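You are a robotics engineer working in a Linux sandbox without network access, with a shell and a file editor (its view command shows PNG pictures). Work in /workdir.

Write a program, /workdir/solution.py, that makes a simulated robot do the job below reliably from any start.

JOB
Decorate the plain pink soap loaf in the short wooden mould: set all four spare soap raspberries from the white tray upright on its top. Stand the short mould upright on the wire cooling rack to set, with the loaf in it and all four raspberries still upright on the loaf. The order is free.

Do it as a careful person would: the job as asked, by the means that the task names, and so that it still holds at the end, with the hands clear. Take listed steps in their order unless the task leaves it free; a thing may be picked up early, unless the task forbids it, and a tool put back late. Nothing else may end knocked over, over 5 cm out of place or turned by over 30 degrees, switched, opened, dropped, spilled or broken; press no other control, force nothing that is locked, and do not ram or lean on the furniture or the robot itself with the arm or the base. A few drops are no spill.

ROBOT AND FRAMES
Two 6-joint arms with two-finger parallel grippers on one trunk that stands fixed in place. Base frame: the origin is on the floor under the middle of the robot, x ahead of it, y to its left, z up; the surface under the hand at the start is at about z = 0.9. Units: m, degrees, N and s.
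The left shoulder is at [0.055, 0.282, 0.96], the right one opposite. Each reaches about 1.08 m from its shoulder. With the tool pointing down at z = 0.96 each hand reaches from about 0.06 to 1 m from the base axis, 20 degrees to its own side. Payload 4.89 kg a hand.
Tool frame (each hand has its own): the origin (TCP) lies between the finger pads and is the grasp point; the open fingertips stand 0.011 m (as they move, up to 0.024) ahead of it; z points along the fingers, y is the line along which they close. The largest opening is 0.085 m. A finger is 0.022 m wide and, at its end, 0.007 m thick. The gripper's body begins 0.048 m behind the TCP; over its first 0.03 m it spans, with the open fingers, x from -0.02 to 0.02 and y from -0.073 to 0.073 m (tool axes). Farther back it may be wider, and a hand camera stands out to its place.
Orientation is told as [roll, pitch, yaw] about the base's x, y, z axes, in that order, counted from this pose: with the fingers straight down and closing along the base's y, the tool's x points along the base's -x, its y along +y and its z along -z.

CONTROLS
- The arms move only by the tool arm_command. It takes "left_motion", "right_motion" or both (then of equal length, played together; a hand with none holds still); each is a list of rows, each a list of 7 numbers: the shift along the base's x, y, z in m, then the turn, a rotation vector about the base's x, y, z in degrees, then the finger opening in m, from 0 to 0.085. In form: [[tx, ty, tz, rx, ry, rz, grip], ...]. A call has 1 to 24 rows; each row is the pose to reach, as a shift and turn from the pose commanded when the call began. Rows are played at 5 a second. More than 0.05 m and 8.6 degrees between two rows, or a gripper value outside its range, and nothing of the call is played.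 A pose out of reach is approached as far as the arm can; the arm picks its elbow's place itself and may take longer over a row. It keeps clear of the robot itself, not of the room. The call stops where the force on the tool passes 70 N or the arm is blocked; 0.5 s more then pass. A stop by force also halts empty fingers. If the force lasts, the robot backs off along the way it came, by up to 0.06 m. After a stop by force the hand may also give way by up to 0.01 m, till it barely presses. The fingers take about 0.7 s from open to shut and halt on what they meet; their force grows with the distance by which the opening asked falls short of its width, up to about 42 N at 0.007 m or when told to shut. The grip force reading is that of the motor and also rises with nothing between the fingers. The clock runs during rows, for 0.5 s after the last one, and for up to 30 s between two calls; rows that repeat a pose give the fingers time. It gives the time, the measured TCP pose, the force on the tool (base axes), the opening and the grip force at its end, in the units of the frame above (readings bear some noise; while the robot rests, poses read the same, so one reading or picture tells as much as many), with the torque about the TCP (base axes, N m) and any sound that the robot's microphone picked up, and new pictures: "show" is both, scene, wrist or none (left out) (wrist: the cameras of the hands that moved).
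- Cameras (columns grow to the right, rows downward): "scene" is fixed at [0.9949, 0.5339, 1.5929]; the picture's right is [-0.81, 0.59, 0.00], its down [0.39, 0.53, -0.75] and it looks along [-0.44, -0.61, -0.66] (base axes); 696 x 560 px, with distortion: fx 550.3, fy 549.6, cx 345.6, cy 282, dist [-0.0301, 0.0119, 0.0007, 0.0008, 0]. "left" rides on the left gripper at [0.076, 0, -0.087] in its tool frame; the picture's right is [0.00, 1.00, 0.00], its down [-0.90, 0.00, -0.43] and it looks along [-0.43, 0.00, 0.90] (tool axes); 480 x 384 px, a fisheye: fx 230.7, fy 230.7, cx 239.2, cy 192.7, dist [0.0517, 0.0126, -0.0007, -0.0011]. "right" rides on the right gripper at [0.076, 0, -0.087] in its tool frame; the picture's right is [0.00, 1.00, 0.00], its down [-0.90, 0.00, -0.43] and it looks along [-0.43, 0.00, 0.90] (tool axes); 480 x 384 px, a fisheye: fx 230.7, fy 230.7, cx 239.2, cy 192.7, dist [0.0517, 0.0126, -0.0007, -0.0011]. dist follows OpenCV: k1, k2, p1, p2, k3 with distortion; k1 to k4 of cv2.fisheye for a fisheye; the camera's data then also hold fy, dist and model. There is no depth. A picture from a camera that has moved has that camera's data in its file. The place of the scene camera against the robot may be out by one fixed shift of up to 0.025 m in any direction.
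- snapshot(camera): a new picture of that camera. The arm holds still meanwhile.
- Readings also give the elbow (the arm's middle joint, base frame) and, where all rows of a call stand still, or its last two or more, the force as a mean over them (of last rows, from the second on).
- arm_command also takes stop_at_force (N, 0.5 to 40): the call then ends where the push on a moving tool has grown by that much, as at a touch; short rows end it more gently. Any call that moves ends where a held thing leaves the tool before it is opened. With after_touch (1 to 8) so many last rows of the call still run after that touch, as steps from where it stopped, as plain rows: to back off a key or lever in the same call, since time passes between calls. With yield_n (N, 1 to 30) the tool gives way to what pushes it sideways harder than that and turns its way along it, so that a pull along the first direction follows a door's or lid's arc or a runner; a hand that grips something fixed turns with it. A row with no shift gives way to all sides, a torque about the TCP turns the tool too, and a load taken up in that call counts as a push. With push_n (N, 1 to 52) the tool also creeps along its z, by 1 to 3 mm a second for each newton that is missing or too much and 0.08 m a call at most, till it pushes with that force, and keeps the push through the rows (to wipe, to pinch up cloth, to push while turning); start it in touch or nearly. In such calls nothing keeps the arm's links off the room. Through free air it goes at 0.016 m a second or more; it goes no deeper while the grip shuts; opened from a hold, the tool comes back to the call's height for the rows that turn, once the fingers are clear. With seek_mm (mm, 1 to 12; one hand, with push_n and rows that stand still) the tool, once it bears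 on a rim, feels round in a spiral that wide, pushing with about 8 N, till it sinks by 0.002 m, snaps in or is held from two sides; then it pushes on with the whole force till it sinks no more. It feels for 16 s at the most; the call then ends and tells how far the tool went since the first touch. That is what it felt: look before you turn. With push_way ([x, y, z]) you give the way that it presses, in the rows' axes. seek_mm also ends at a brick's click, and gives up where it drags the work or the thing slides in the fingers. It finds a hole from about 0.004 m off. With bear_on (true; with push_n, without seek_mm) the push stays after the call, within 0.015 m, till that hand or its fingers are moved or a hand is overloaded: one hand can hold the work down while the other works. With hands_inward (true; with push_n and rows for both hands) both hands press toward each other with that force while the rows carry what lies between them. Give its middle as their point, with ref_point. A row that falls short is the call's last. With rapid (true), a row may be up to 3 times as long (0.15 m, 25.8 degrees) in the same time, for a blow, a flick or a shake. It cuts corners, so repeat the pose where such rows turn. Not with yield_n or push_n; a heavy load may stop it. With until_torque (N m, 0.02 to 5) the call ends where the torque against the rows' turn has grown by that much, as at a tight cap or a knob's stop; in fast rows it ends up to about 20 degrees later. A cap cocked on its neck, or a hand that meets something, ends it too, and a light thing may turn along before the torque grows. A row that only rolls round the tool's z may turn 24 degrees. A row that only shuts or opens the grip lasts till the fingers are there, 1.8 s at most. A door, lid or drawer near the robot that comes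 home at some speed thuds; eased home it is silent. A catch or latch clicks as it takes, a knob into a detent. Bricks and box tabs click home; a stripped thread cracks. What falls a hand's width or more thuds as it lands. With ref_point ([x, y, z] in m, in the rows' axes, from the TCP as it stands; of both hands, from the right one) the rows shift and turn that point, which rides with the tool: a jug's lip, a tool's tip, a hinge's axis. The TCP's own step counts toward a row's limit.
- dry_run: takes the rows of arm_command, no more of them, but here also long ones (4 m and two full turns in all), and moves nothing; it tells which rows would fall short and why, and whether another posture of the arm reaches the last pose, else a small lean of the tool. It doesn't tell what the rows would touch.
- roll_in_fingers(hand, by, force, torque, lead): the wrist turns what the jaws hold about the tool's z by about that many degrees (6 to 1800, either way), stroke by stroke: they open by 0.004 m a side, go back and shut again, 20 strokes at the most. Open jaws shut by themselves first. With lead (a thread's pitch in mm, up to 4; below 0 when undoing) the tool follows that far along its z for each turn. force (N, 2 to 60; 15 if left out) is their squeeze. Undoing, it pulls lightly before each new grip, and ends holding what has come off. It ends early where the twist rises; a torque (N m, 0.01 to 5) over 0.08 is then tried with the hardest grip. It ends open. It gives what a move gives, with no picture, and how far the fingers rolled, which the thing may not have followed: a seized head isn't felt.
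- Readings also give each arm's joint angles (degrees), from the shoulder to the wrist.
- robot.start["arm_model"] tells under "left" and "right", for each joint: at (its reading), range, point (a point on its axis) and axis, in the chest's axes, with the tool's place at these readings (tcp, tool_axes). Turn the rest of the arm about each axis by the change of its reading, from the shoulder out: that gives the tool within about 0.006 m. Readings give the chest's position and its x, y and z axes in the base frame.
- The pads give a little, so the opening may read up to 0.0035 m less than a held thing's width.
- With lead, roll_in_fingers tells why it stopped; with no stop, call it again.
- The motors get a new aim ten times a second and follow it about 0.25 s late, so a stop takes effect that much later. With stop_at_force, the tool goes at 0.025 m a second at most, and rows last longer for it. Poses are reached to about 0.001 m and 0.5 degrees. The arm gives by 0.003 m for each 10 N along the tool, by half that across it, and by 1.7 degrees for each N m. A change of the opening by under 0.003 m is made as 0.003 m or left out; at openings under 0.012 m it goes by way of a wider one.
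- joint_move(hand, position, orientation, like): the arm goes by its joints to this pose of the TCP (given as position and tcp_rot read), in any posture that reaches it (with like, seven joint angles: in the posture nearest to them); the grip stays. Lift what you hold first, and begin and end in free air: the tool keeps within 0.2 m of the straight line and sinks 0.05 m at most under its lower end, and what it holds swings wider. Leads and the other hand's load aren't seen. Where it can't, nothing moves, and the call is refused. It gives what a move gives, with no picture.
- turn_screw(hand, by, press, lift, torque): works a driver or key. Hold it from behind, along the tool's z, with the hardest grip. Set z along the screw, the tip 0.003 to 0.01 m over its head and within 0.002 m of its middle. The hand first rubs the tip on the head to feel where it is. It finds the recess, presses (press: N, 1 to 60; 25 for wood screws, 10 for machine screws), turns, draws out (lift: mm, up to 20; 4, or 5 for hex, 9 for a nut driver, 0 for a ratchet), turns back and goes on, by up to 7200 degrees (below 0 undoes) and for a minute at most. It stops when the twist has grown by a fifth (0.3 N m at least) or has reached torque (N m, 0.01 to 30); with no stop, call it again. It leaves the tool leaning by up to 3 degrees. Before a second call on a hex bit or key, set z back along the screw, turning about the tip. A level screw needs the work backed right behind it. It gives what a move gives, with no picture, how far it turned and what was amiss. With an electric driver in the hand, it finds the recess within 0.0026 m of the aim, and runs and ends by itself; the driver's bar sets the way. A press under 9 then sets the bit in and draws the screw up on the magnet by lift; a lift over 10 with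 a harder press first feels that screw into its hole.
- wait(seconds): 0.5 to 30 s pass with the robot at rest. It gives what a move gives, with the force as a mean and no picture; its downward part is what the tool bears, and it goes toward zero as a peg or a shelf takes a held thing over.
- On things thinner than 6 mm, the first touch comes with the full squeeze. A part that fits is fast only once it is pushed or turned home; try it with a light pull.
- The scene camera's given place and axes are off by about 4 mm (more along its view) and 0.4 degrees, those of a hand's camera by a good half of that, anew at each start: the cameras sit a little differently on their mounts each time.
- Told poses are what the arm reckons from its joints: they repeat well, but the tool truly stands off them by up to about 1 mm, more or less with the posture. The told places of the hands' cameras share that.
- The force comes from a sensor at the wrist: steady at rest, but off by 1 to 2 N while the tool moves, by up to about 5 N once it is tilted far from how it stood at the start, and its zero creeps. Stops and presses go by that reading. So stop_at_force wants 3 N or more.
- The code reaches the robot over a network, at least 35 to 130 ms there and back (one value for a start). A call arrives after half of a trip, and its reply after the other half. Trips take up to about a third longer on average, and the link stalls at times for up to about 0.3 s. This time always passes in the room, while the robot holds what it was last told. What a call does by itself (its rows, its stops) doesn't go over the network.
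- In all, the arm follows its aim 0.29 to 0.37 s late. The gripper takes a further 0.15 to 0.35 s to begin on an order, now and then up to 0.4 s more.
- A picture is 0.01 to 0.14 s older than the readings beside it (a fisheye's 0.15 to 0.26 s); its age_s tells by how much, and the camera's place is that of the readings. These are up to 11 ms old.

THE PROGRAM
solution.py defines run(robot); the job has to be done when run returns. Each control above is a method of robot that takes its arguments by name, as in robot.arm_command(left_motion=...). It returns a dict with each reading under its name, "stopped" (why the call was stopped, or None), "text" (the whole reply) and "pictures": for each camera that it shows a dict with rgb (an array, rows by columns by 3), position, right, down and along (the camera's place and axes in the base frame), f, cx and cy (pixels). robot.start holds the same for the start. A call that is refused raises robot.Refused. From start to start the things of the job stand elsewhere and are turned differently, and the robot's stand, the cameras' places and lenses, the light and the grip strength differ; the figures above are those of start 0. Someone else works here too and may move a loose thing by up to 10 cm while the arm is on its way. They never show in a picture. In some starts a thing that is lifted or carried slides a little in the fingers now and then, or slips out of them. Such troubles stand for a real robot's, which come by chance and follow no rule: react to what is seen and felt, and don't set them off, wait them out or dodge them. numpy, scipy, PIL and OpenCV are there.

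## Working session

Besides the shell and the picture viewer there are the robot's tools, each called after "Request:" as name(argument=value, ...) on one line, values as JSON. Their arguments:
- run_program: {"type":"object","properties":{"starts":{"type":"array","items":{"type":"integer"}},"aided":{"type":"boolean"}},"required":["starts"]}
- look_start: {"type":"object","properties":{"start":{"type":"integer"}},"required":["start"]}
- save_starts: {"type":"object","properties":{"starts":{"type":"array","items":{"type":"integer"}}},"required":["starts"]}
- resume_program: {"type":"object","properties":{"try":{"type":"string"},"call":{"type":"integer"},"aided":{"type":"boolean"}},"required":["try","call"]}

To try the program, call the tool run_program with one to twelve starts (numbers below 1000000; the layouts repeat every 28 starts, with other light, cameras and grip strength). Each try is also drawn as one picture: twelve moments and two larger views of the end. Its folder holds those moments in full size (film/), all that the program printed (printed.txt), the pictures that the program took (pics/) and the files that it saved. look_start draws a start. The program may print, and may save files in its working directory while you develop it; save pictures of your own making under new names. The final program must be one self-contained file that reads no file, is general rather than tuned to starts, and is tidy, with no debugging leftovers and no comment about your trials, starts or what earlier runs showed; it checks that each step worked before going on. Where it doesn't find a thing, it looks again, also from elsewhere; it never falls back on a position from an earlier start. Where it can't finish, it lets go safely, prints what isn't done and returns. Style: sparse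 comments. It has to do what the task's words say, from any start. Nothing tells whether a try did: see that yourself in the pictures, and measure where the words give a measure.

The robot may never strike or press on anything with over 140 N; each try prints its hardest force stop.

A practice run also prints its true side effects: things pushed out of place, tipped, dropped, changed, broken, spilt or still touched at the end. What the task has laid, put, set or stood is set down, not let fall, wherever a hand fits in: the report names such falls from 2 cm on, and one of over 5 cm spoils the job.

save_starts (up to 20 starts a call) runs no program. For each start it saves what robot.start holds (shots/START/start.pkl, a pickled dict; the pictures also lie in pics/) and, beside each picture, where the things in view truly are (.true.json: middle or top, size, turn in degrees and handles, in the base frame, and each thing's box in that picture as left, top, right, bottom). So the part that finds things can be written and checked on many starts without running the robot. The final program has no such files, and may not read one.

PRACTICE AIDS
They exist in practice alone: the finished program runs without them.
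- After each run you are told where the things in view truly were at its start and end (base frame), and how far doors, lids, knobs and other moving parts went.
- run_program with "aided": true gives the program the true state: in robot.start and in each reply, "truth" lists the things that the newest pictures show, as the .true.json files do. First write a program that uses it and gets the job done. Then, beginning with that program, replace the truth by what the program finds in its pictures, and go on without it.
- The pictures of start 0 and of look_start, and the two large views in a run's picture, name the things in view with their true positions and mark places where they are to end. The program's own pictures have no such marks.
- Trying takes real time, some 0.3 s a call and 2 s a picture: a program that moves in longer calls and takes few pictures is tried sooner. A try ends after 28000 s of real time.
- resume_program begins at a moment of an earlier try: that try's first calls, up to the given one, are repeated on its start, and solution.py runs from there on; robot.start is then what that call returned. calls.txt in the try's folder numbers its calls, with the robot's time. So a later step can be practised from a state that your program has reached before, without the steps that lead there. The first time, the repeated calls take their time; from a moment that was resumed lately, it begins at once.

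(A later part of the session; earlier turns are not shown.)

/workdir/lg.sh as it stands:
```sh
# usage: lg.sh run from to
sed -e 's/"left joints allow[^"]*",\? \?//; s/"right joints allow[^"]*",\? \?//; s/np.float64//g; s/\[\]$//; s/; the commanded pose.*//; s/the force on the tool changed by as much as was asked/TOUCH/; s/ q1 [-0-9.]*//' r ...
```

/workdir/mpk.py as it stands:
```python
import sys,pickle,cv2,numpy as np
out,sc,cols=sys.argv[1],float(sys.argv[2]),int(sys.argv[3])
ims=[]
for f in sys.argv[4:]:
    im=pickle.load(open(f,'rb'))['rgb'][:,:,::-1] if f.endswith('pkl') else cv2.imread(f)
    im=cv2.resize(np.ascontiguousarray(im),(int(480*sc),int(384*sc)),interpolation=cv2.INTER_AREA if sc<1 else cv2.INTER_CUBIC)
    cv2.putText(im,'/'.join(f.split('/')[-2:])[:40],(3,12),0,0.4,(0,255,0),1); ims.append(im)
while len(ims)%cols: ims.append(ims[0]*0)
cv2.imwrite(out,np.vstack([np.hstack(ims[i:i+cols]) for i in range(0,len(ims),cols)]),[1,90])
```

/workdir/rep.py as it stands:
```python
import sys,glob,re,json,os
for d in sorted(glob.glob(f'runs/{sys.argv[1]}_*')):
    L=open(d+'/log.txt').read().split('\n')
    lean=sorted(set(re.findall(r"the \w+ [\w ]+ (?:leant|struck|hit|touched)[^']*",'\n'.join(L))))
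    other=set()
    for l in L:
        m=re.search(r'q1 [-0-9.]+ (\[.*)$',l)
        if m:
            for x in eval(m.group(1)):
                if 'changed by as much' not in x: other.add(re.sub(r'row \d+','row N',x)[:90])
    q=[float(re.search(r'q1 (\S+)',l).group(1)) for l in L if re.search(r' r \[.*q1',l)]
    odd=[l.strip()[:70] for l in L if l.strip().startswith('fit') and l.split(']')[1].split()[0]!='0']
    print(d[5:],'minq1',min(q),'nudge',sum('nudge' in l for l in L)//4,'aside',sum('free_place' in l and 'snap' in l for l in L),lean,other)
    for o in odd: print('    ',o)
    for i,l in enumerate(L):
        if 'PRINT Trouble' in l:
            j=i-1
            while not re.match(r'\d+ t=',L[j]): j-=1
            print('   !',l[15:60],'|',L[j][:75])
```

Request:
run_program(starts=[112,119,127,128,129,133,137,139])

```text
start 112: the program ran to its end; ended at 332 s after 158 calls; force stops 0; side effects: none; picture: runs/016_start112/film.png
truly, at the start (base frame, m): spare soap raspberry middle [0.617, 0.139, 0.91], turned 44.0 degrees; top of the plain soap loaf top [0.905, 0.18, 0.956], turned 4.0 degrees; spare soap raspberry middle [0.673, 0.178, 0.91], turned -120.0 degrees; spare soap raspberry middle [0.733, 0.17, 0.91], turned 157.0 degrees; spare soap raspberry middle [0.699, 0.091, 0.91], turned -77.0 degrees; short soap mould middle [0.905, 0.18, 0.931], turned 4.0 degrees; drying rack top [0.353, -0.288, 0.918], turned -97.0 degrees; cooling rack middle [0.353, -0.288, 0.909], turned -97.0 degrees; embed tray middle [0.685, 0.14, 0.905], turned -90.0 degrees; soap raspberry middle [0.718, -0.287, 0.984], turned -51.0 degrees; lifting ribbon middle [0.69, -0.226, 0.924], its own corners [[0.717, -0.27, 0.979], [0.75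, -0.243, 0.979], [0.626, -0.171, 0.9], [0.608, -0.209, 0.9]], 74% lying open; soap raspberry middle [0.759, -0.249, 0.984], turned -51.0 degrees; soap raspberry middle [0.749, -0.297, 0.985], turned -51.0 degrees; soap raspberry middle [0.769, -0.276, 0.983], turned -51.0 degrees; leaf nozzle middle [0.669, -0.333, 0.91], turned 67.0 degrees; soap raspberry middle [0.756, -0.333, 0.984], turned -51.0 degrees
truly, at the end (base frame, m): spare soap raspberry middle [0.384, -0.201, 0.983], turned 55.0 degrees; top of the plain soap loaf top [0.364, -0.204, 0.974], turned 10.0 degrees; spare soap raspberry middle [0.42, -0.195, 0.983], turned 168.0 degrees; spare soap raspberry middle [0.306, -0.213, 0.983], turned 152.0 degrees; spare soap raspberry middle [0.344, -0.208, 0.983], turned 34.0 degrees; short soap mould middle [0.364, -0.204, 0.949], turned 10.0 degrees; drying rack top [0.353, -0.288, 0.918], turned -97.0 degrees; embed tray middle [0.687, 0.14, 0.905], turned -90.0 degrees
truly, parts that move: alcohol spray trigger turns from 0 (shut) to 20 (open) degrees: -0 at the start, -0 to -0 on the way, -0 at the end; top left unit drawer slides from 0 (shut) to 475 (open) mm: 0 at the start, 0 to 0 on the way, 0 at the end
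Done: the mould stands on the rack with four raspberries upright on the loaf.

start 119: the program ran to its end; ended at 313 s after 148 calls; force stops 0; side effects: none; picture: runs/016_start119/film.png
truly, at the start (base frame, m): spare soap raspberry middle [0.648, 0.124, 0.91], turned 131.0 degrees; top of the plain soap loaf top [0.799, 0.13, 0.956], turned 4.0 degrees; spare soap raspberry middle [0.529, 0.046, 0.91], turned -136.0 degrees; spare soap raspberry middle [0.521, 0.112, 0.91], turned 113.0 degrees; spare soap raspberry middle [0.582, 0.042, 0.91], turned 99.0 degrees; short soap mould middle [0.799, 0.13, 0.931], turned 4.0 degrees; drying rack top [0.375, -0.255, 0.918], turned 91.0 degrees; cooling rack middle [0.375, -0.255, 0.909], turned 91.0 degrees; soap raspberry middle [0.718, -0.337, 0.984], turned -51.0 degrees; lifting ribbon middle [0.69, -0.276, 0.924], its own corners [[0.717, -0.321, 0.979], [0.75, -0.294, 0.979], [0.626, -0.221, 0.9], [0.608, -0.26, 0.9]], 74% lying open; soap raspberry middle [0.759, -0.299, 0.984], turned -51.0 degrees; soap raspberry middle [0.749, -0.347, 0.985], turned -51.0 degrees; soap raspberry middle [0.769, -0.326, 0.983], turned -51.0 degrees; leaf nozzle middle [0.669, -0.383, 0.91], turned 67.0 degrees; soap raspberry middle [0.756, -0.384, 0.984], turned -51.0 degrees; soap raspberry middle [0.776, -0.365, 0.983], turned -51.0 degrees
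truly, at the end (base frame, m): spare soap raspberry middle [0.358, -0.209, 0.983], turned 130.0 degrees; top of the plain soap loaf top [0.377, -0.208, 0.974], turned 0.0 degrees; spare soap raspberry middle [0.432, -0.209, 0.983], turned -46.0 degrees; spare soap raspberry middle [0.321, -0.21, 0.983], turned 113.0 degrees; spare soap raspberry middle [0.394, -0.209, 0.983], turned -171.0 degrees; short soap mould middle [0.377, -0.208, 0.949], turned 0.0 degrees; drying rack top [0.375, -0.255, 0.918], turned 91.0 degrees; embed tray middle [0.579, 0.09, 0.905], turned -90.0 degrees; soap raspberry middle [0.718, -0.337, 0.984], turned -51.0 degrees
truly, parts that move: alcohol spray trigger turns from 0 (shut) to 20 (open) degrees: -0 at the start, -0 to -0 on the way, -0 at the end; top left unit drawer slides from 0 (shut) to 475 (open) mm: 0 at the start, 0 to 0 on the way, 0 at the end
Done: the mould stands on the rack with four raspberries upright on the loaf.

start 127: the program ran to its end; ended at 288 s after 146 calls; force stops 0; side effects: none; picture: runs/016_start127/film.png
truly, at the start (base frame, m): spare soap raspberry middle [0.513, 0.116, 0.91], turned 88.0 degrees; top of the plain soap loaf top [0.792, 0.13, 0.956], turned 4.0 degrees; spare soap raspberry middle [0.53, 0.064, 0.91], turned -50.0 degrees; spare soap raspberry middle [0.585, 0.137, 0.91], turned -99.0 degrees; spare soap raspberry middle [0.616, 0.07, 0.91], turned 104.0 degrees; short soap mould middle [0.792, 0.13, 0.931], turned 4.0 degrees; drying rack top [0.359, -0.231, 0.918], turned -92.0 degrees; cooling rack middle [0.359, -0.231, 0.909], turned -92.0 degrees; embed tray middle [0.572, 0.09, 0.905], turned -90.0 degrees; lifting ribbon middle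 [0.69, -0.276, 0.924], its own corners [[0.717, -0.32, 0.979], [0.75, -0.293, 0.979], [0.626, -0.221, 0.9], [0.608, -0.259, 0.9]], 74% lying open; soap raspberry middle [0.718, -0.337, 0.984], turned -51.0 degrees; soap raspberry middle [0.759, -0.299, 0.984], turned -51.0 degrees; soap raspberry middle [0.749, -0.347, 0.985], turned -51.0 degrees; soap raspberry middle [0.769, -0.326, 0.983], turned -51.0 degrees; leaf nozzle middle [0.669, -0.383, 0.91], turned 67.0 degrees
truly, at the end (base frame, m): spare soap raspberry middle [0.348, -0.18, 0.983], turned 88.0 degrees; top of the plain soap loaf top [0.366, -0.179, 0.974], turned 0.0 degrees; spare soap raspberry middle [0.311, -0.178, 0.983], turned -79.0 degrees; spare soap raspberry middle [0.384, -0.179, 0.983], turned -173.0 degrees; spare soap raspberry middle [0.423, -0.179, 0.983], turned 67.0 degrees; short soap mould middle [0.366, -0.179, 0.949], turned 0.0 degrees; drying rack top [0.359, -0.231, 0.918], turned -92.0 degrees; embed tray middle [0.572, 0.09, 0.905], turned -90.0 degrees; soap raspberry middle [0.718, -0.337, 0.984], turned -51.0 degrees
truly, parts that move: alcohol spray trigger turns from 0 (shut) to 20 (open) degrees: -0 at the start, -0 to -0 on the way, -0 at the end; top left unit drawer slides from 0 (shut) to 475 (open) mm: 0 at the start, 0 to 0 on the way, 0 at the end; second left unit drawer slides from 0 (shut) to 475 (open) mm: 0 at the start, 0 to 0 on the way, 0 at the end
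Done: the mould stands on the rack with four raspberries upright on the loaf.

start 128: the program ran to its end; ended at 302 s after 155 calls; force stops 0; side effects: none; picture: runs/016_start128/film.png
truly, at the start (base frame, m): spare soap raspberry middle [0.581, 0.065, 0.91], turned 104.0 degrees; top of the plain soap loaf top [0.85, 0.143, 0.956], turned 4.0 degrees; spare soap raspberry middle [0.695, 0.089, 0.91], turned -2.0 degrees; spare soap raspberry middle [0.646, 0.132, 0.91], turned 61.0 degrees; spare soap raspberry middle [0.627, 0.065, 0.91], turned -135.0 degrees; short soap mould middle [0.85, 0.143, 0.931], turned 4.0 degrees; drying rack top [0.357, -0.204, 0.918], turned -101.0 degrees; cooling rack middle [0.357, -0.204, 0.909], turned -101.0 degrees; embed tray middle [0.63, 0.103, 0.905], turned -90.0 degrees; lifting ribbon middle [0.69, -0.326, 0.924], its own corners [[0.717, -0.37, 0.979], [0.75, -0.343, 0.979], [0.626, -0.271, 0.9], [0.608, -0.309, 0.9]], 74% lying open; soap raspberry middle [0.718, -0.387, 0.984], turned -51.0 degrees; soap raspberry middle [0.759, -0.349, 0.984], turned -51.0 degrees; soap raspberry middle [0.769, -0.376, 0.983], turned -51.0 degrees; soap raspberry middle [0.749, -0.397, 0.985], turned -51.0 degrees
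truly, at the end (base frame, m): spare soap raspberry middle [0.347, -0.14, 0.983], turned 69.0 degrees; top of the plain soap loaf top [0.367, -0.142, 0.974], turned 0.0 degrees; spare soap raspberry middle [0.386, -0.14, 0.983], turned -24.0 degrees; spare soap raspberry middle [0.309, -0.139, 0.983], turned 47.0 degrees; spare soap raspberry middle [0.423, -0.141, 0.983], turned 159.0 degrees; short soap mould middle [0.367, -0.142, 0.949], turned 0.0 degrees; drying rack top [0.357, -0.204, 0.918], turned -101.0 degrees; embed tray middle [0.63, 0.103, 0.905], turned -90.0 degrees; soap raspberry middle [0.718, -0.387, 0.984], turned -51.0 degrees
truly, parts that move: alcohol spray trigger turns from 0 (shut) to 20 (open) degrees: -0 at the start, -0 to -0 on the way, -0 at the end; top left unit drawer slides from 0 (shut) to 475 (open) mm: 0 at the start, 0 to 0 on the way, 0 at the end; second left unit drawer slides from 0 (shut) to 475 (open) mm: 0 at the start, 0 to 0 on the way, 0 at the end
Trouble: the raspberry has moved
Done: the mould stands on the rack with four raspberries upright on the loaf.

start 129: the program ran to its end; ended at 343 s after 167 calls; force stops 0; side effects: none; picture: runs/016_start129/film.png
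truly, at the start (base frame, m): spare soap raspberry middle [0.544, 0.042, 0.91], turned 58.0 degrees; top of the plain soap loaf top [0.798, 0.13, 0.956], turned 4.0 degrees; spare soap raspberry middle [0.583, 0.096, 0.91], turned -19.0 degrees; spare soap raspberry middle [0.588, 0.134, 0.91], turned 73.0 degrees; spare soap raspberry middle [0.643, 0.128, 0.91], turned 73.0 degrees; short soap mould middle [0.798, 0.13, 0.931], turned 4.0 degrees; drying rack top [0.348, -0.15, 0.918], turned -90.0 degrees; cooling rack middle [0.348, -0.15, 0.909], turned -90.0 degrees; embed tray middle [0.578, 0.09, 0.905], turned -90.0 degrees; lifting ribbon middle [0.69, -0.276, 0.924], its own corners [[0.717, -0.32, 0.979], [0.75, -0.293, 0.979], [0.626, -0.221, 0.9], [0.608, -0.259, 0.9]], 74% lying open; soap raspberry middle [0.718, -0.337, 0.984], turned -51.0 degrees; plain soap loaf middle [0.798, 0.13, 0.933], turned 4.0 degrees; soap raspberry middle [0.759, -0.299, 0.984], turned -51.0 degrees; soap raspberry middle [0.749, -0.347, 0.985], turned -51.0 degrees; soap raspberry middle [0.769, -0.326, 0.983], turned -51.0 degrees; leaf nozzle middle [0.669, -0.383, 0.91], turned 67.0 degrees
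truly, at the end (base frame, m): spare soap raspberry middle [0.336, -0.153, 0.983], turned -31.0 degrees; top of the plain soap loaf top [0.355, -0.154, 0.974], turned 0.0 degrees; spare soap raspberry middle [0.301, -0.154, 0.983], turned -49.0 degrees; spare soap raspberry middle [0.413, -0.153, 0.983], turned 156.0 degrees; spare soap raspberry middle [0.374, -0.153, 0.983], turned 21.0 degrees; short soap mould middle [0.355, -0.154, 0.949], turned 0.0 degrees; drying rack top [0.348, -0.15, 0.918], turned -90.0 degrees; embed tray middle [0.578, 0.09, 0.905], turned -90.0 degrees; soap raspberry middle [0.718, -0.337, 0.984], turned -51.0 degrees
truly, parts that move: alcohol spray trigger turns from 0 (shut) to 20 (open) degrees: -0 at the start, -0 to -0 on the way, -0 at the end; top left unit drawer slides from 0 (shut) to 475 (open) mm: 0 at the start, 0 to 0 on the way, 0 at the end; second left unit drawer slides from 0 (shut) to 475 (open) mm: 0 at the start, 0 to 0 on the way, 0 at the end
Done: the mould stands on the rack with four raspberries upright on the loaf.

start 133: the program ran to its end; ended at 558 s after 272 calls; force stops 0; side effects: none; picture: runs/016_start133/film.png
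truly, at the start (base frame, m): spare soap raspberry middle [0.705, 0.097, 0.91], turned -160.0 degrees; top of the plain soap loaf top [0.902, 0.13, 0.956], turned 4.0 degrees; spare soap raspberry middle [0.615, 0.047, 0.91], turned 8.0 degrees; spare soap raspberry middle [0.664, 0.053, 0.91], turned -97.0 degrees; spare soap raspberry middle [0.744, 0.075, 0.91], turned 100.0 degrees; short soap mould middle [0.902, 0.13, 0.931], turned 4.0 degrees; drying rack top [0.362, -0.271, 0.918], turned -77.0 degrees; soap raspberry middle [0.718, -0.337, 0.984], turned -51.0 degrees; lifting ribbon middle [0.69, -0.276, 0.924], its own corners [[0.717, -0.321, 0.979], [0.75, -0.294, 0.979], [0.626, -0.221, 0.9], [0.608, -0.26, 0.9]], 74% lying open; cooling rack middle [0.362, -0.271, 0.909], turned -77.0 degrees; soap raspberry middle [0.759, -0.299, 0.984], turned -51.0 degrees; soap raspberry middle [0.749, -0.347, 0.985], turned -51.0 degrees; soap raspberry middle [0.769, -0.326, 0.983], turned -51.0 degrees; embed tray middle [0.682, 0.09, 0.905], turned -90.0 degrees; soap raspberry middle [0.756, -0.384, 0.984], turned -51.0 degrees; leaf nozzle middle [0.669, -0.383, 0.91], turned 67.0 degrees
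truly, at the end (base frame, m): spare soap raspberry middle [0.294, -0.264, 0.978], turned 178.0 degrees; top of the plain soap loaf top [0.344, -0.241, 0.973], turned 21.0 degrees; spare soap raspberry middle [0.615, 0.047, 0.91], turned 8.0 degrees; spare soap raspberry middle [0.4, -0.223, 0.984], turned 179.0 degrees; spare soap raspberry middle [0.744, 0.075, 0.91], turned 100.0 degrees; short soap mould middle [0.346, -0.242, 0.948], turned 21.0 degrees; embed tray middle [0.682, 0.09, 0.905], turned -90.0 degrees; soap raspberry middle [0.718, -0.337, 0.984], turned -51.0 degrees
truly, parts that move: alcohol spray trigger turns from 0 (shut) to 20 (open) degrees: -0 at the start, -0 to -0 on the way, -0 at the end; top left unit drawer slides from 0 (shut) to 475 (open) mm: 0 at the start, 0 to 0 on the way, 0 at the end
Trouble: the raspberry has moved
Trouble: the raspberry has moved
Trouble: the raspberry has moved
Trouble: the raspberry has moved
Trouble: the raspberry has moved
Trouble: the raspberry has moved
Trouble: the raspberry has moved
Trouble: the raspberry has moved
Trouble: the raspberry has moved
Trouble: the raspberry has moved
Trouble: the raspberry has moved
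Trouble: the raspberry has moved
Trouble: the raspberry has moved
Trouble: the raspberry has moved
Not done: the mould is on the rack, and 2 of the four raspberries are not upright on the loaf.

start 137: the program ran to its end; ended at 304 s after 154 calls; force stops 0; side effects: none; picture: runs/016_start137/film.png
truly, at the start (base frame, m): spare soap raspberry middle [0.645, 0.105, 0.91], turned 105.0 degrees; top of the plain soap loaf top [0.796, 0.13, 0.956], turned 4.0 degrees; spare soap raspberry middle [0.506, 0.059, 0.91], turned -25.0 degrees; spare soap raspberry middle [0.549, 0.087, 0.91], turned -95.0 degrees; spare soap raspberry middle [0.561, 0.042, 0.91], turned 3.0 degrees; short soap mould middle [0.796, 0.13, 0.931], turned 4.0 degrees; drying rack top [0.346, -0.15, 0.918], turned -90.0 degrees; soap raspberry middle [0.718, -0.337, 0.984], turned -51.0 degrees; lifting ribbon middle [0.69, -0.276, 0.924], its own corners [[0.717, -0.321, 0.979], [0.75, -0.294, 0.979], [0.626, -0.221, 0.9], [0.608, -0.26, 0.9]], 74% lying open; cooling rack middle [0.346, -0.15, 0.909], turned -90.0 degrees; soap raspberry middle [0.759, -0.299, 0.984], turned -51.0 degrees; soap raspberry middle [0.749, -0.347, 0.985], turned -51.0 degrees; soap raspberry middle [0.769, -0.326, 0.983], turned -51.0 degrees; leaf nozzle middle [0.669, -0.383, 0.91], turned 67.0 degrees; soap raspberry middle [0.756, -0.384, 0.984], turned -51.0 degrees; soap raspberry middle [0.776, -0.365, 0.983], turned -51.0 degrees
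truly, at the end (base frame, m): spare soap raspberry middle [0.334, -0.15, 0.983], turned 112.0 degrees; top of the plain soap loaf top [0.354, -0.15, 0.974], turned 0.0 degrees; spare soap raspberry middle [0.374, -0.15, 0.983], turned -23.0 degrees; spare soap raspberry middle [0.3, -0.149, 0.983], turned -125.0 degrees; spare soap raspberry middle [0.409, -0.151, 0.983], turned -21.0 degrees; short soap mould middle [0.354, -0.15, 0.949], turned 0.0 degrees; drying rack top [0.346, -0.15, 0.918], turned -90.0 degrees; embed tray middle [0.576, 0.09, 0.905], turned -90.0 degrees; soap raspberry middle [0.718, -0.337, 0.984], turned -51.0 degrees
truly, parts that move: alcohol spray trigger turns from 0 (shut) to 20 (open) degrees: -0 at the start, -0 to -0 on the way, -0 at the end; top left unit drawer slides from 0 (shut) to 475 (open) mm: 0 at the start, 0 to 0 on the way, 0 at the end; second left unit drawer slides from 0 (shut) to 475 (open) mm: 0 at the start, 0 to 0 on the way, 0 at the end
Trouble: the raspberry has moved
Done: the mould stands on the rack with four raspberries upright on the loaf.

start 139: the program ran to its end; ended at 1046 s after 596 calls; force stops 0; side effects: none; picture: runs/016_start139/film.png
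truly, at the start (base frame, m): spare soap raspberry middle [0.626, 0.106, 0.91], turned 76.0 degrees; top of the plain soap loaf top [0.85, 0.19, 0.956], turned 4.0 degrees; spare soap raspberry middle [0.664, 0.151, 0.91], turned -9.0 degrees; spare soap raspberry middle [0.685, 0.114, 0.91], turned 25.0 degrees; spare soap raspberry middle [0.671, 0.199, 0.91], turned 130.0 degrees; short soap mould middle [0.85, 0.19, 0.931], turned 4.0 degrees; drying rack top [0.382, -0.121, 0.918], turned 0.0 degrees; cooling rack middle [0.382, -0.121, 0.909], turned 0.0 degrees; embed tray middle [0.63, 0.15, 0.905], turned -90.0 degrees; lifting ribbon middle [0.69, -0.276, 0.924], its own corners [[0.717, -0.32, 0.979], [0.75, -0.293, 0.979], [0.626, -0.221, 0.9], [0.608, -0.259, 0.9]], 74% lying open; soap raspberry middle [0.718, -0.337, 0.984], turned -51.0 degrees; soap raspberry middle [0.759, -0.299, 0.984], turned -51.0 degrees; plain soap loaf middle [0.85, 0.19, 0.933], turned 4.0 degrees; soap raspberry middle [0.749, -0.347, 0.985], turned -51.0 degrees; soap raspberry middle [0.769, -0.326, 0.983], turned -51.0 degrees; leaf nozzle middle [0.669, -0.383, 0.91], turned 67.0 degrees
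truly, at the end (base frame, m): spare soap raspberry middle [0.404, -0.124, 0.983], turned 1.0 degrees; top of the plain soap loaf top [0.42, -0.122, 0.974], turned 0.0 degrees; spare soap raspberry middle [0.364, -0.123, 0.983], turned -38.0 degrees; spare soap raspberry middle [0.476, -0.123, 0.983], turned 23.0 degrees; spare soap raspberry middle [0.671, 0.199, 0.91], turned 130.0 degrees; short soap mould middle [0.42, -0.122, 0.949], turned 0.0 degrees; embed tray middle [0.63, 0.15, 0.905], turned -90.0 degrees; soap raspberry middle [0.718, -0.337, 0.984], turned -51.0 degrees
truly, parts that move: alcohol spray trigger turns from 0 (shut) to 20 (open) degrees: -0 at the start, -0 to -0 on the way, -0 at the end; top left unit drawer slides from 0 (shut) to 475 (open) mm: 0 at the start, 0 to 0 on the way, 0 at the end
Trouble: the fingers met something beside the raspberry
Trouble: the raspberry has moved
Trouble: the raspberry has moved
Trouble: the raspberry has moved
Trouble: the raspberry has moved
Trouble: the raspberry has moved
Trouble: the raspberry has moved
Trouble: the raspberry has moved
Trouble: the raspberry has moved
Trouble: the raspberry has moved
Trouble: the raspberry has moved
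Trouble: the raspberry has moved
Trouble: the raspberry has moved
Trouble: the raspberry has moved
Not done: the mould is on the rack, and 1 of the four raspberries are not upright on the loaf.
```

```bash
cd /workdir && python rep.py 016 | grep -v "^     fit\|   !" | cut -c1-200; echo; sh lg.sh 016_start133 1 150 150 | grep -v " r \[" | cut -c1-150 | grep -v "come_beside\|let_go\|fingers<"
```

```text
016_start112 minq1 -34.7 nudge 0 aside 0 [] set()
016_start119 minq1 -38.5 nudge 0 aside 0 [] set()
016_start127 minq1 -34.7 nudge 0 aside 0 [] set()
016_start128 minq1 -26.1 nudge 0 aside 0 [] set()
016_start129 minq1 -30.9 nudge 1 aside 0 [] set()
016_start133 minq1 -35.8 nudge 0 aside 0 [] set()
016_start137 minq1 -29.7 nudge 0 aside 0 [] set()
016_start139 minq1 -18.0 nudge 0 aside 0 [] set()

    find_rack [ 0.3622 -0.2674] yaw -78.0 z 0.9180 0.60
1 t=2.4 move<travel<survey l [0.7194, 0.1702, 1.2001] [-0.2, -20.1, 0.2] F [0.2, 0.6, -0.8] w 0.0852 
    find_rack [ 0.3563 -0.2703] yaw -77.5 z 0.9180 1.00
    find_mould [0.8999 0.1214] yaw 3.7 z 0.9021 1.00
    find_mould None
    find_mould [0.9053 0.1304] yaw 3.9 z 0.9094 1.00
    find_mould [0.905  0.1303] yaw 3.7 z 0.9079 1.00
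    find_mould [0.905  0.1304] yaw 3.7 z 0.9075 1.00
13 t=19.5 move<move_mould<step l [0.8897, 0.1946, 0.9425] [-13.8, 44.1, 84.1] F [-1.3, 8.4, -0.2] w 0.0852 
14 t=20.6 move<move_mould<step l [0.8902, 0.1944, 0.9425] [-13.8, 43.9, 84.2] F [0.7, 17.6, -1.1] w 0.0856 
15 t=21.7 move<move_mould<step l [0.8905, 0.1943, 0.9425] [-13.8, 43.8, 84.3] F [-0.6, 22.5, -1.0] w 0.0856 
16 t=24.1 move_mould<step<_run_code l [0.8909, 0.1944, 0.9857] [-13.4, 43.7, 84.6] F [0.1, 23.6, -4.2] w 0.0856 
17 t=29.6 move_mould<step<_run_code l [0.6019, 0.1941, 0.9864] [-13.5, 43.6, 84.5] F [-1.2, 32.5, -4.2] w 0.0856 
18 t=33.3 move_mould<step<_run_code l [0.4735, 0.1939, 0.987] [-13.5, 43.6, 84.4] F [-2.2, 35.0, -3.8] w 0.0856 
19 t=39.0 move_mould<step<_run_code l [0.3556, -0.0831, 0.9842] [-13.3, 43.7, 98.4] F [-7.4, 29.3, -6.0] w 0.0856 
20 t=42.4 move_mould<step<_run_code l [0.3143, -0.1818, 0.984] [-13.5, 43.6, 103.2] F [-10.2, 27.3, -5.9] w 0.0856 
21 t=44.3 move_mould<step<_run_code l [0.3142, -0.1819, 0.9638] [-13.5, 43.6, 103.4] F [-9.2, 27.7, -5.6] w 0.0856 
22 t=45.4 move<set_mould_down<move_mould l [0.3144, -0.1818, 0.9615] [-13.7, 43.7, 103.1] F [-10.1, 26.4, -4.6] w 0.0856 
23 t=46.5 move<set_mould_down<move_mould l [0.3139, -0.1821, 0.9604] [-14.4, 43.8, 102.5] F [-8.9, 25.6, -0.5] w 0.0856 
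24 t=47.7 move<set_mould_down<move_mould l [0.314, -0.1823, 0.9596] [-14.7, 44.1, 102.1] F [-11.6, 27.1, 3.7] w 0.0859 
25 t=49.6 move<leave_mould<set_mould_down l [0.3048, -0.159, 0.9595] [-14.4, 44.3, 102.3] F [-0.5, -0.4, -0.1] w 0.0852 
26 t=51.5 move<leave_mould<set_mould_down l [0.3044, -0.1585, 1.0691] [-14.4, 44.3, 102.3] F [-0.7, -0.1, -0.7] w 0.0852 
27 t=57.1 move<travel<survey l [0.6662, 0.1264, 1.1831] [-1.4, -11.7, 14.6] F [-0.3, 0.2, -0.3] w 0.0852 
28 t=59.4 move<travel<survey l [0.7203, 0.1702, 1.2001] [0.0, -19.9, 0.2] F [0.5, 0.5, -0.4] w 0.0852 
    find_rack [ 0.358  -0.2748] yaw -78.5 z 0.9180 1.00
    find_mould None
    find_mould [ 0.3392 -0.2364] yaw 22.7 z 0.9206 1.00
    find_mould [ 0.3468 -0.2341] yaw 21.0 z 0.9250 1.00
    find_mould [ 0.3479 -0.2349] yaw 20.3 z 0.9228 1.00
    find_mould [ 0.3494 -0.2347] yaw 19.4 z 0.9230 1.00
40 t=77.2 move<move_mould<step l [0.3175, -0.1775, 0.9611] [-14.1, 44.1, 99.6] F [-2.3, 12.9, -1.1] w 0.0856 
41 t=78.3 move<move_mould<step l [0.3177, -0.1778, 0.9611] [-14.1, 43.9, 99.7] F [-7.9, 27.1, 0.1] w 0.0856 
42 t=80.4 move_mould<step<_run_code l [0.3186, -0.1777, 0.9845] [-13.9, 43.6, 99.9] F [-6.2, 25.5, -5.6] w 0.0856 
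43 t=82.2 move_mould<step<_run_code l [0.3196, -0.1778, 0.9854] [-14.0, 43.6, 100.0] F [-6.1, 26.7, -5.3] w 0.0856 
44 t=84.1 move_mould<step<_run_code l [0.3187, -0.1828, 0.9859] [-13.9, 43.5, 102.1] F [-7.1, 27.4, -5.3] w 0.0856 
45 t=86.0 move_mould<step<_run_code l [0.3182, -0.1832, 0.9649] [-13.8, 43.5, 102.1] F [-6.4, 25.9, -4.9] w 0.0856 
46 t=87.2 move<set_mould_down<move_mould l [0.3181, -0.1828, 0.9629] [-13.8, 43.5, 102.1] F [-6.7, 25.9, -4.7] w 0.0856 
47 t=88.3 move<set_mould_down<move_mould l [0.3183, -0.1829, 0.9614] [-13.9, 43.8, 102.0] F [-7.7, 24.3, 0.2] w 0.0856 
48 t=89.4 move<set_mould_down<move_mould l [0.3181, -0.1832, 0.9612] [-14.0, 44.1, 101.9] F [-7.7, 23.9, 5.0] w 0.0856 
49 t=91.3 move<leave_mould<set_mould_down l [0.3091, -0.16, 0.9616] [-13.9, 44.2, 102.0] F [-0.6, 0.2, -0.3] w 0.0852 
50 t=93.3 move<leave_mould<set_mould_down l [0.3089, -0.16, 1.0715] [-14.0, 44.2, 102.0] F [-0.4, -0.3, -0.6] w 0.0852 
51 t=99.0 move<travel<survey l [0.6774, 0.1356, 1.1866] [-0.8, -13.4, 11.6] F [0.1, 0.5, -1.3] w 0.0852 
52 t=101.1 move<travel<survey l [0.7201, 0.17, 1.1997] [-0.1, -19.9, 0.4] F [-0.1, 0.5, -1.2] w 0.0852 
    find_rack [ 0.3591 -0.2721] yaw -78.0 z 0.9180 1.00
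    find_mould None
    find_mould [ 0.3417 -0.2412] yaw 21.5 z 0.9208 1.00
55 t=107.0 move<travel<read_loaf l [0.3277, -0.1591, 1.046] [-0.1, -0.8, 107.2] F [0.4, 0.0, 0.2] w 0.0852 
56 t=108.6 move<travel<read_loaf l [0.3139, -0.1701, 1.0394] [0.0, -0.1, 111.5] F [0.6, 0.1, 0.1] w 0.0852 
    find_mould [ 0.3517 -0.242 ] yaw 21.0 z 0.9218 1.00
    find_berries [[0.6346, 0.0574, 0.9055]]
59 t=113.6 move<travel<loose_spots l [0.6736, 0.1736, 1.1203] [-0.1, 0.2, 45.3] F [-0.4, 0.1, 0.4] w 0.0852 
    find_berries [[0.6155, 0.0385, 0.9055], [0.6662, 0.0443, 0.9055], [0.7085, 0.0893, 0.9055], [0.7486, 0.0666, 0.9055]]
61 t=116.9 move<travel<read_tray l [0.6825, 0.1399, 1.0402] [0.1, 0.0, 89.9] F [-0.1, 0.0, -0.2] w 0.0852 
    find_tray None
64 t=121.0 move<travel<loose_spots l [0.5529, 0.1039, 1.1192] [0.2, 0.0, 45.3] F [0.4, -0.2, -0.2] w 0.0852 
    find_berries [[0.6191, 0.0395, 0.9055], [0.6698, 0.0454, 0.9055], [0.7126, 0.0907, 0.9055], [0.7535, 0.0683, 0.9055]]
66 t=124.3 move<travel<read_tray l [0.6871, 0.1415, 1.0406] [0.0, 0.0, 89.6] F [0.0, -0.6, 0.2] w 0.0852 
    find_tray None
69 t=128.7 move<travel<loose_spots l [0.4539, -0.0968, 1.1199] [-0.5, 0.1, 45.2] F [0.5, 0.5, -0.2] w 0.0852 
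    find_berries [[0.6233, 0.0444, 0.9055]]
71 t=132.0 move<travel<read_tray l [0.6231, 0.1201, 1.0403] [0.2, 0.0, 89.8] F [-0.3, -0.2, 0.2] w 0.0852 
    find_tray [0.6882 0.0867] yaw -0.2 z 0.9000 0.00
    find_berries [[0.6191, 0.0434, 0.9075], [0.6696, 0.0493, 0.9075], [0.7122, 0.0944, 0.9075], [0.7522, 0.0718, 0.9075]]
73 dry left hand would fall short: row 4 (row 4: joint 3 at its end (1 is at the shoulder); short by 0.004 m and 1.0 degrees; no clear posture reaches
75 t=135.9 move<travel<examine l [0.5985, 0.2615, 1.0397] [0.0, -0.1, 45.2] F [0.0, -0.6, -0.1] w 0.0852 
    find_berries [[0.6174, 0.0349, 0.9075], [0.6681, 0.041, 0.9075], [0.7105, 0.0861, 0.9075], [0.7513, 0.0632, 0.9075]]
    calibrate (array([ 0.0064, -0.0008,  0.0024, -0.0001, -0.0066,  0.0001]), [2, 2, 2, 2])
    fit 2 [0.6114 0.0437 0.9105] 0 0
    fit 2 [0.6614 0.0497 0.9105] 0 0
    fit 2 [0.7031 0.0943 0.9105] 0 0
    fit 2 [0.7427 0.0721 0.9105] 0 0
    find_tray [0.6789 0.0868] yaw -0.5 z 0.9000 0.00
78 t=139.6 move<travel<hover l [0.703, 0.0938, 1.0403] [0.1, 0.0, 29.6] F [0.1, 0.3, -0.2] w 0.0283 
```

```bash
cd /workdir && sh lg.sh 016_start133 150 290 150 | grep -v " r \[" | cut -c1-150 | grep  "find_berries\|fit \|hover\|PRINT" | head -40; echo ======; grep -n "PRINT\|calibrate" runs/016_start139/log.txt | head -8; n=$(grep -n "PRINT" runs/016_start139/log.txt | head -1 | cut -d: -f1);  sh lg.sh 016_start139 $((n-14)) $((n+85)) 150 | grep -v " r \[" | grep -v "loose_spots\|find_berries \[\]"
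```

```text
78 t=139.6 move<travel<hover l [0.703, 0.0938, 1.0403] [0.1, 0.0, 29.6] F [0.1, 0.3, -0.2] w 0.0283 
79 t=141.5 move<travel<hover l [0.7035, 0.0952, 0.9659] [0.1, 0.0, 29.6] F [0.0, -0.3, 0.6] w 0.0283 
    find_berries [[0.6104, 0.047, 0.9075], [0.6606, 0.0529, 0.9075], [0.7027, 0.0977, 0.9075]]
    find_berries [[0.6175, 0.0467, 0.9075]]
    find_berries [[0.2917, -0.2675, 0.9795], [0.6174, 0.0462, 0.9075]]
    fit 1 [ 0.2914 -0.2676  0.9825] 0 0
    find_berries [[0.6103, 0.0437, 0.9075], [0.6604, 0.0498, 0.9075], [0.7415, 0.072, 0.9075]]
    fit 1 [0.6101 0.0435 0.9105] 0 0
    fit 1 [0.6603 0.0496 0.9105] 0 0
    fit 1 [0.7418 0.0719 0.9105] 0 0
109 t=205.3 move<travel<hover l [0.6593, 0.049, 1.0402] [0.0, 0.0, 89.7] F [0.5, -0.2, -0.1] w 0.0271 
110 t=207.2 move<travel<hover l [0.6608, 0.0506, 0.9659] [0.0, 0.0, 89.6] F [0.5, -0.4, -0.1] w 0.0271 
    find_berries [[0.6612, 0.0518, 0.9075], [0.7432, 0.0745, 0.9075], [0.6106, 0.046, 0.9075]]
    find_berries [[0.399, -0.226, 0.9795], [0.2916, -0.2673, 0.9795], [0.6176, 0.0468, 0.9075]]
    fit 1 [ 0.3993 -0.2259  0.9825] 0 0
    fit 1 [ 0.2913 -0.2674  0.9825] 0 0
    find_berries [[0.6104, 0.0436, 0.9075], [0.7415, 0.072, 0.9075]]
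    fit 1 [0.6101 0.0434 0.9105] 0 0
    fit 1 [0.7418 0.0719 0.9105] 0 0
134 t=258.2 move<travel<hover l [0.7422, 0.0714, 1.0408] [0.0, 0.4, -0.2] F [0.2, -0.3, -0.2] w 0.0268 
135 t=260.2 move<travel<hover l [0.7412, 0.0718, 0.9657] [-0.2, 0.0, -0.2] F [0.5, -0.8, 0.0] w 0.0268 
    find_berries [[0.7426, 0.0763, 0.9075], [0.6111, 0.0481, 0.9075]]
PRINT Trouble: the raspberry has moved
    find_berries [[0.3992, -0.2259, 0.9795], [0.2919, -0.2672, 0.9795], [0.6175, 0.0467, 0.9075]]
    fit 1 [ 0.3995 -0.2258  0.9825] 0 0
    fit 1 [ 0.2916 -0.2673  0.9825] 0 0
    find_berries [[0.6095, 0.0441, 0.9075], [0.741, 0.0715, 0.9075]]
    fit 1 [0.6092 0.0439 0.9105] 0 0
    fit 1 [0.7414 0.0714 0.9105] 0 0
144 t=280.4 move<travel<hover l [0.7412, 0.0711, 1.0393] [0.0, -0.1, -0.1] F [-0.1, 0.5, -0.5] w 0.0268 
145 t=282.4 move<travel<hover l [0.7415, 0.0717, 0.9663] [0.0, -0.1, -0.6] F [-0.1, -0.3, 0.0] w 0.0268 
    find_berries [[0.7431, 0.0765, 0.9075], [0.6113, 0.0482, 0.9075]]
PRINT Trouble: the raspberry has moved
    find_berries [[0.2921, -0.2674, 0.9795], [0.3992, -0.2262, 0.9795], [0.6174, 0.0461, 0.9075]]
    fit 1 [ 0.2918 -0.2676  0.9825] 0 0
    fit 1 [ 0.3996 -0.2261  0.9825] 0 0
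    find_berries [[0.6105, 0.0437, 0.9075], [0.7416, 0.0719, 0.9075]]
    fit 1 [0.6103 0.0435 0.9105] 0 0
    fit 1 [0.742  0.0718 0.9105] 0 0
154 t=302.7 move<travel<hover l [0.7401, 0.0724, 1.0404] [-0.3, 0.0, -0.6] F [-0.2, 0.1, 0.1] w 0.0268 
======
131:    calibrate (array([-0.0012, -0.0051,  0.0096, -0.0009, -0.0054,  0.0044]), [3])
140:PRINT Trouble: the fingers met something beside the raspberry
211:PRINT Trouble: the raspberry has moved
245:PRINT Trouble: the raspberry has moved
270:PRINT Trouble: the raspberry has moved
309:PRINT Trouble: the raspberry has moved
398:PRINT Trouble: the raspberry has moved
430:PRINT Trouble: the raspberry has moved
    find_berries [[0.668, 0.1955, 0.9055], [0.6606, 0.145, 0.9055], [0.6819, 0.1057, 0.9055], [0.6197, 0.0962, 0.9055]]
78 t=131.1 move<travel<examine l [0.5369, 0.3022, 1.0396] [-0.3, 0.0, 45.2] F [0.6, -0.1, -0.2] w 0.0852 
    find_berries [[0.6346, 0.0952, 0.9055], [0.6813, 0.1935, 0.9055], [0.6743, 0.1432, 0.9055], [0.6973, 0.1037, 0.9055]]
    calibrate (array([-0.0012, -0.0051,  0.0096, -0.0009, -0.0054,  0.0044]), [3])
    fit 3 [0.6277 0.1032 0.9085] 0 0
81 t=134.1 move<travel<hover l [0.6272, 0.1035, 1.0403] [-0.1, 0.1, 29.5] F [0.4, 0.1, 0.1] w 0.0281 
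82 t=136.0 move<travel<hover l [0.628, 0.1038, 0.9642] [0.3, -0.2, 29.5] F [-0.1, 0.2, 0.1] w 0.0281 
    find_berries [[0.6258, 0.1034, 0.9055]]
84 t=139.1 touch<come_down<pick l [0.626, 0.1032, 0.9353] [-0.1, 0.2, 29.5] F [0.0, -0.6, 0.9] w 0.0281 ["stopped in row 12 (left hand): TOUCH
85 t=140.2 touch<come_down<pick l [0.626, 0.1032, 0.9353] [-0.1, 0.2, 29.5] F [-0.1, -0.5, 0.8] w 0.0281 ["stopped in row 3 (left hand): TOUCH
PRINT Trouble: the fingers met something beside the raspberry
86 t=141.9 move<travel<recover l [0.6263, 0.1031, 1.0403] [-0.1, 0.2, 29.5] F [0.2, -0.1, -0.1] w 0.0281 
87 t=145.6 move<travel<read_loaf l [0.4216, -0.048, 1.0395] [0.2, -0.1, 89.7] F [0.5, 0.6, 0.1] w 0.0281 
    find_mould [ 0.4219 -0.1239] yaw -0.0 z 0.9130 1.00
    find_berries [[0.6233, 0.0996, 0.9055], [0.6822, 0.1078, 0.9055]]
    find_berries [[0.628, 0.1017, 0.9055], [0.6654, 0.1469, 0.9055], [0.6869, 0.1101, 0.9055], [0.6722, 0.1948, 0.9055]]
92 t=152.5 move<travel<read_tray l [0.6573, 0.2247, 1.0402] [0.2, -0.4, 89.7] F [0.4, -0.4, 0.3] w 0.0281 
    find_tray [0.6332 0.1467] yaw 0.5 z 0.9000 0.00
    find_berries [[0.6292, 0.1042, 0.9075], [0.6872, 0.1127, 0.9075], [0.6665, 0.1489, 0.9075], [0.6731, 0.1961, 0.9075]]
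    fit 1 [0.629  0.104  0.9105] 0 0
    fit 1 [0.6874 0.1125 0.9105] 0 0
    fit 1 [0.6665 0.1489 0.9105] 0 0
    fit 1 [0.6732 0.1964 0.9105] 0 0
    find_tray [0.6332 0.1467] yaw 0.5 z 0.9000 0.00
95 t=157.9 move<travel<hover l [0.6667, 0.1491, 1.0397] [0.1, 0.2, 30.5] F [0.6, 0.0, -0.1] w 0.0281 
96 t=159.8 move<travel<hover l [0.666, 0.1493, 0.9661] [0.1, 0.2, 30.5] F [-0.1, -0.5, 0.2] w 0.0281 
    find_berries [[0.6268, 0.104, 0.9075], [0.6844, 0.1122, 0.9075], [0.6632, 0.1477, 0.9075]]
98 t=163.0 touch<come_down<pick l [0.6637, 0.147, 0.9307] [-0.2, -0.2, 30.6] F [0.1, -0.2, 0.4] w 0.0281 
99 t=166.1 touch<come_down<pick l [0.6635, 0.1468, 0.9273] [-0.3, -0.2, 30.5] F [0.1, -0.1, 1.5] w 0.0281 ["stopped in row 13 (left hand): TOUCH
100 t=167.3 move<pick<step l [0.6631, 0.1482, 0.9283] [0.1, 0.2, 30.6] F [0.3, -0.2, 0.3] w 0.0281 
101 t=169.2 fingers<pick<step l [0.6631, 0.1482, 0.9283] [0.1, 0.2, 30.6] F [0.2, -0.2, 0.2] w 0.0185 
102 t=170.9 move<pick<step l [0.6632, 0.148, 0.9586] [0.1, 0.2, 30.6] F [0.0, 0.3, -0.3] w 0.0185 
103 t=172.1 move<carry<place l [0.663, 0.1482, 0.9695] [0.1, 0.2, 30.6] F [0.5, -0.5, -0.2] w 0.0185 
104 t=175.8 move<carry<place l [0.4976, -0.0025, 0.9705] [0.0, 0.2, 13.8] F [0.3, 0.2, -0.2] w 0.0185 
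105 t=177.5 move<carry<place l [0.4962, -0.0018, 1.0281] [0.0, 0.1, 13.8] F [0.0, -0.4, -0.4] w 0.0185 
106 t=180.7 move<carry<place l [0.3618, -0.1236, 1.0282] [-0.1, -0.1, 0.0] F [0.1, 0.3, -0.4] w 0.0185 
107 t=181.8 move<carry<place l [0.3619, -0.1237, 1.0303] [-0.1, -0.1, 0.0] F [0.8, 0.2, -0.4] w 0.0185 
    mould_is_there True
109 t=184.4 touch<come_down<put l [0.3608, -0.1236, 1.0052] [-0.1, -0.2, 0.0] F [0.4, 0.0, 0.1] w 0.0185 
110 t=188.1 touch<come_down<put l [0.3616, -0.1237, 1.0001] [-0.1, -0.1, 0.0] F [0.0, -0.1, 1.4] w 0.0185 ["stopped in row 15 (left hand): TOUCH
111 t=190.0 fingers<let_go<put l [0.3616, -0.1236, 1.0002] [-0.1, -0.1, -0.5] F [0.2, 0.0, 0.3] w 0.03 
112 t=191.7 move<let_go<put l [0.3614, -0.1236, 1.0297] [-0.1, -0.2, -0.5] F [-0.6, -0.1, -0.4] w 0.03 
113 t=192.9 move<travel<read_loaf l [0.3617, -0.1235, 1.0403] [-0.1, -0.2, -0.5] F [0.1, 0.1, -0.7] w 0.03 
114 t=198.0 move<travel<read_loaf l [0.4214, -0.0485, 1.0396] [0.4, 0.2, 90.2] F [-0.1, -0.2, 0.5] w 0.03 
    find_mould [ 0.4217 -0.124 ] yaw -0.0 z 0.9129 1.00
    find_berries [[0.3673, -0.1249, 0.9795], [0.6214, 0.0971, 0.9075], [0.6793, 0.1053, 0.9075]]
    fit 1 [ 0.3669 -0.1249  0.9825] 0 0
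116 t=201.7 move<travel<read_tray l [0.6324, 0.2226, 1.0404] [0.0, 0.1, 90.2] F [0.5, -0.5, -0.1] w 0.03 
    find_tray None
    find_berries [[0.6283, 0.102, 0.9075], [0.6865, 0.1103, 0.9075], [0.6722, 0.1941, 0.9075]]
121 t=208.8 move<travel<read_tray l [0.6579, 0.2241, 1.0407] [0.2, 0.2, 89.9] F [0.5, -0.2, 0.0] w 0.03 
    find_tray [0.6364 0.1466] yaw 1.0 z 0.9000 0.00
    find_berries [[0.6295, 0.1041, 0.9075], [0.6873, 0.1125, 0.9075], [0.6734, 0.1959, 0.9075]]
    fit 1 [0.6293 0.1038 0.9105] 0 0
    fit 1 [0.6875 0.1123 0.9105] 0 0
    fit 1 [0.6734 0.1962 0.9105] 0 0
    find_tray [0.6364 0.1466] yaw 1.0 z 0.9000 0.00
124 t=215.8 move<travel<hover l [0.6399, 0.151, 1.04] [-0.1, 0.0, -18.4] F [-0.3, 0.4, 0.2] w 0.0271 
125 t=220.4 move<travel<hover l [0.6299, 0.1044, 1.0403] [0.2, -0.2, -88.9] F [0.2, 0.6, 0.0] w 0.0271 
126 t=222.3 move<travel<hover l [0.6288, 0.1037, 0.9656] [0.2, -0.2, -88.9] F [0.4, -0.3, 0.5] w 0.0271 
    find_berries [[0.6691, 0.1983, 0.9075], [0.6834, 0.1159, 0.9075], [0.6259, 0.1079, 0.9075]]
PRINT Trouble: the raspberry has moved
128 t=223.9 move<travel<recover l [0.6293, 0.1036, 1.04] [0.0, -0.1, -88.9] F [0.3, -0.4, -0.3] w 0.0271 
129 t=225.1 move<travel<recover l [0.6293, 0.1036, 1.0399] [0.0, -0.1, -88.9] F [0.4, -0.4, -0.5] w 0.0271 
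130 t=230.6 move<travel<read_loaf l [0.503, 0.0116, 1.0397] [0.3, 0.2, 19.6] F [0.3, 0.0, 0.1] w 0.0271 
131 t=235.1 move<travel<read_loaf l [0.4214, -0.0476, 1.0408] [0.1, -0.4, 89.7] F [0.4, 0.3, 0.0] w 0.0271 
    find_mould [ 0.4216 -0.1239] yaw -0.0 z 0.9134 1.00
    find_berries [[0.3672, -0.1247, 0.9795], [0.6207, 0.0971, 0.9075], [0.6788, 0.1055, 0.9075]]
    fit 1 [ 0.3668 -0.1247  0.9825] 0 0
133 t=238.8 move<travel<read_tray l [0.6356, 0.2224, 1.0397] [-0.3, 0.3, 91.2] F [-0.1, -0.3, 0.1] w 0.0271 
```

```bash
cd /workdir && grep -c "find_tray None" runs/01[56]*/log.txt | grep -v ":0"; a=runs/016_start133; b=runs/016_start139; grep -B1 "find_tray" $b/log.txt | grep -v "^--" | head -12 | cut -c1-60; python mpk.py pics/m.jpg 1.3 2 $a/k062_left.pkl $a/k072_left.pkl $b/k117_left.pkl $b/k122_left.pkl
```

```text
runs/016_start133/log.txt:2
runs/016_start139/log.txt:47
36 snap left look<read_tray<step
    find_tray None
41 snap left look<read_tray<step
    find_tray None
49 snap left look<read_tray<step
    find_tray None
54 snap left look<read_tray<step
    find_tray None
59 snap left look<read_tray<step
    find_tray None
64 snap left look<read_tray<step
    find_tray None
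```

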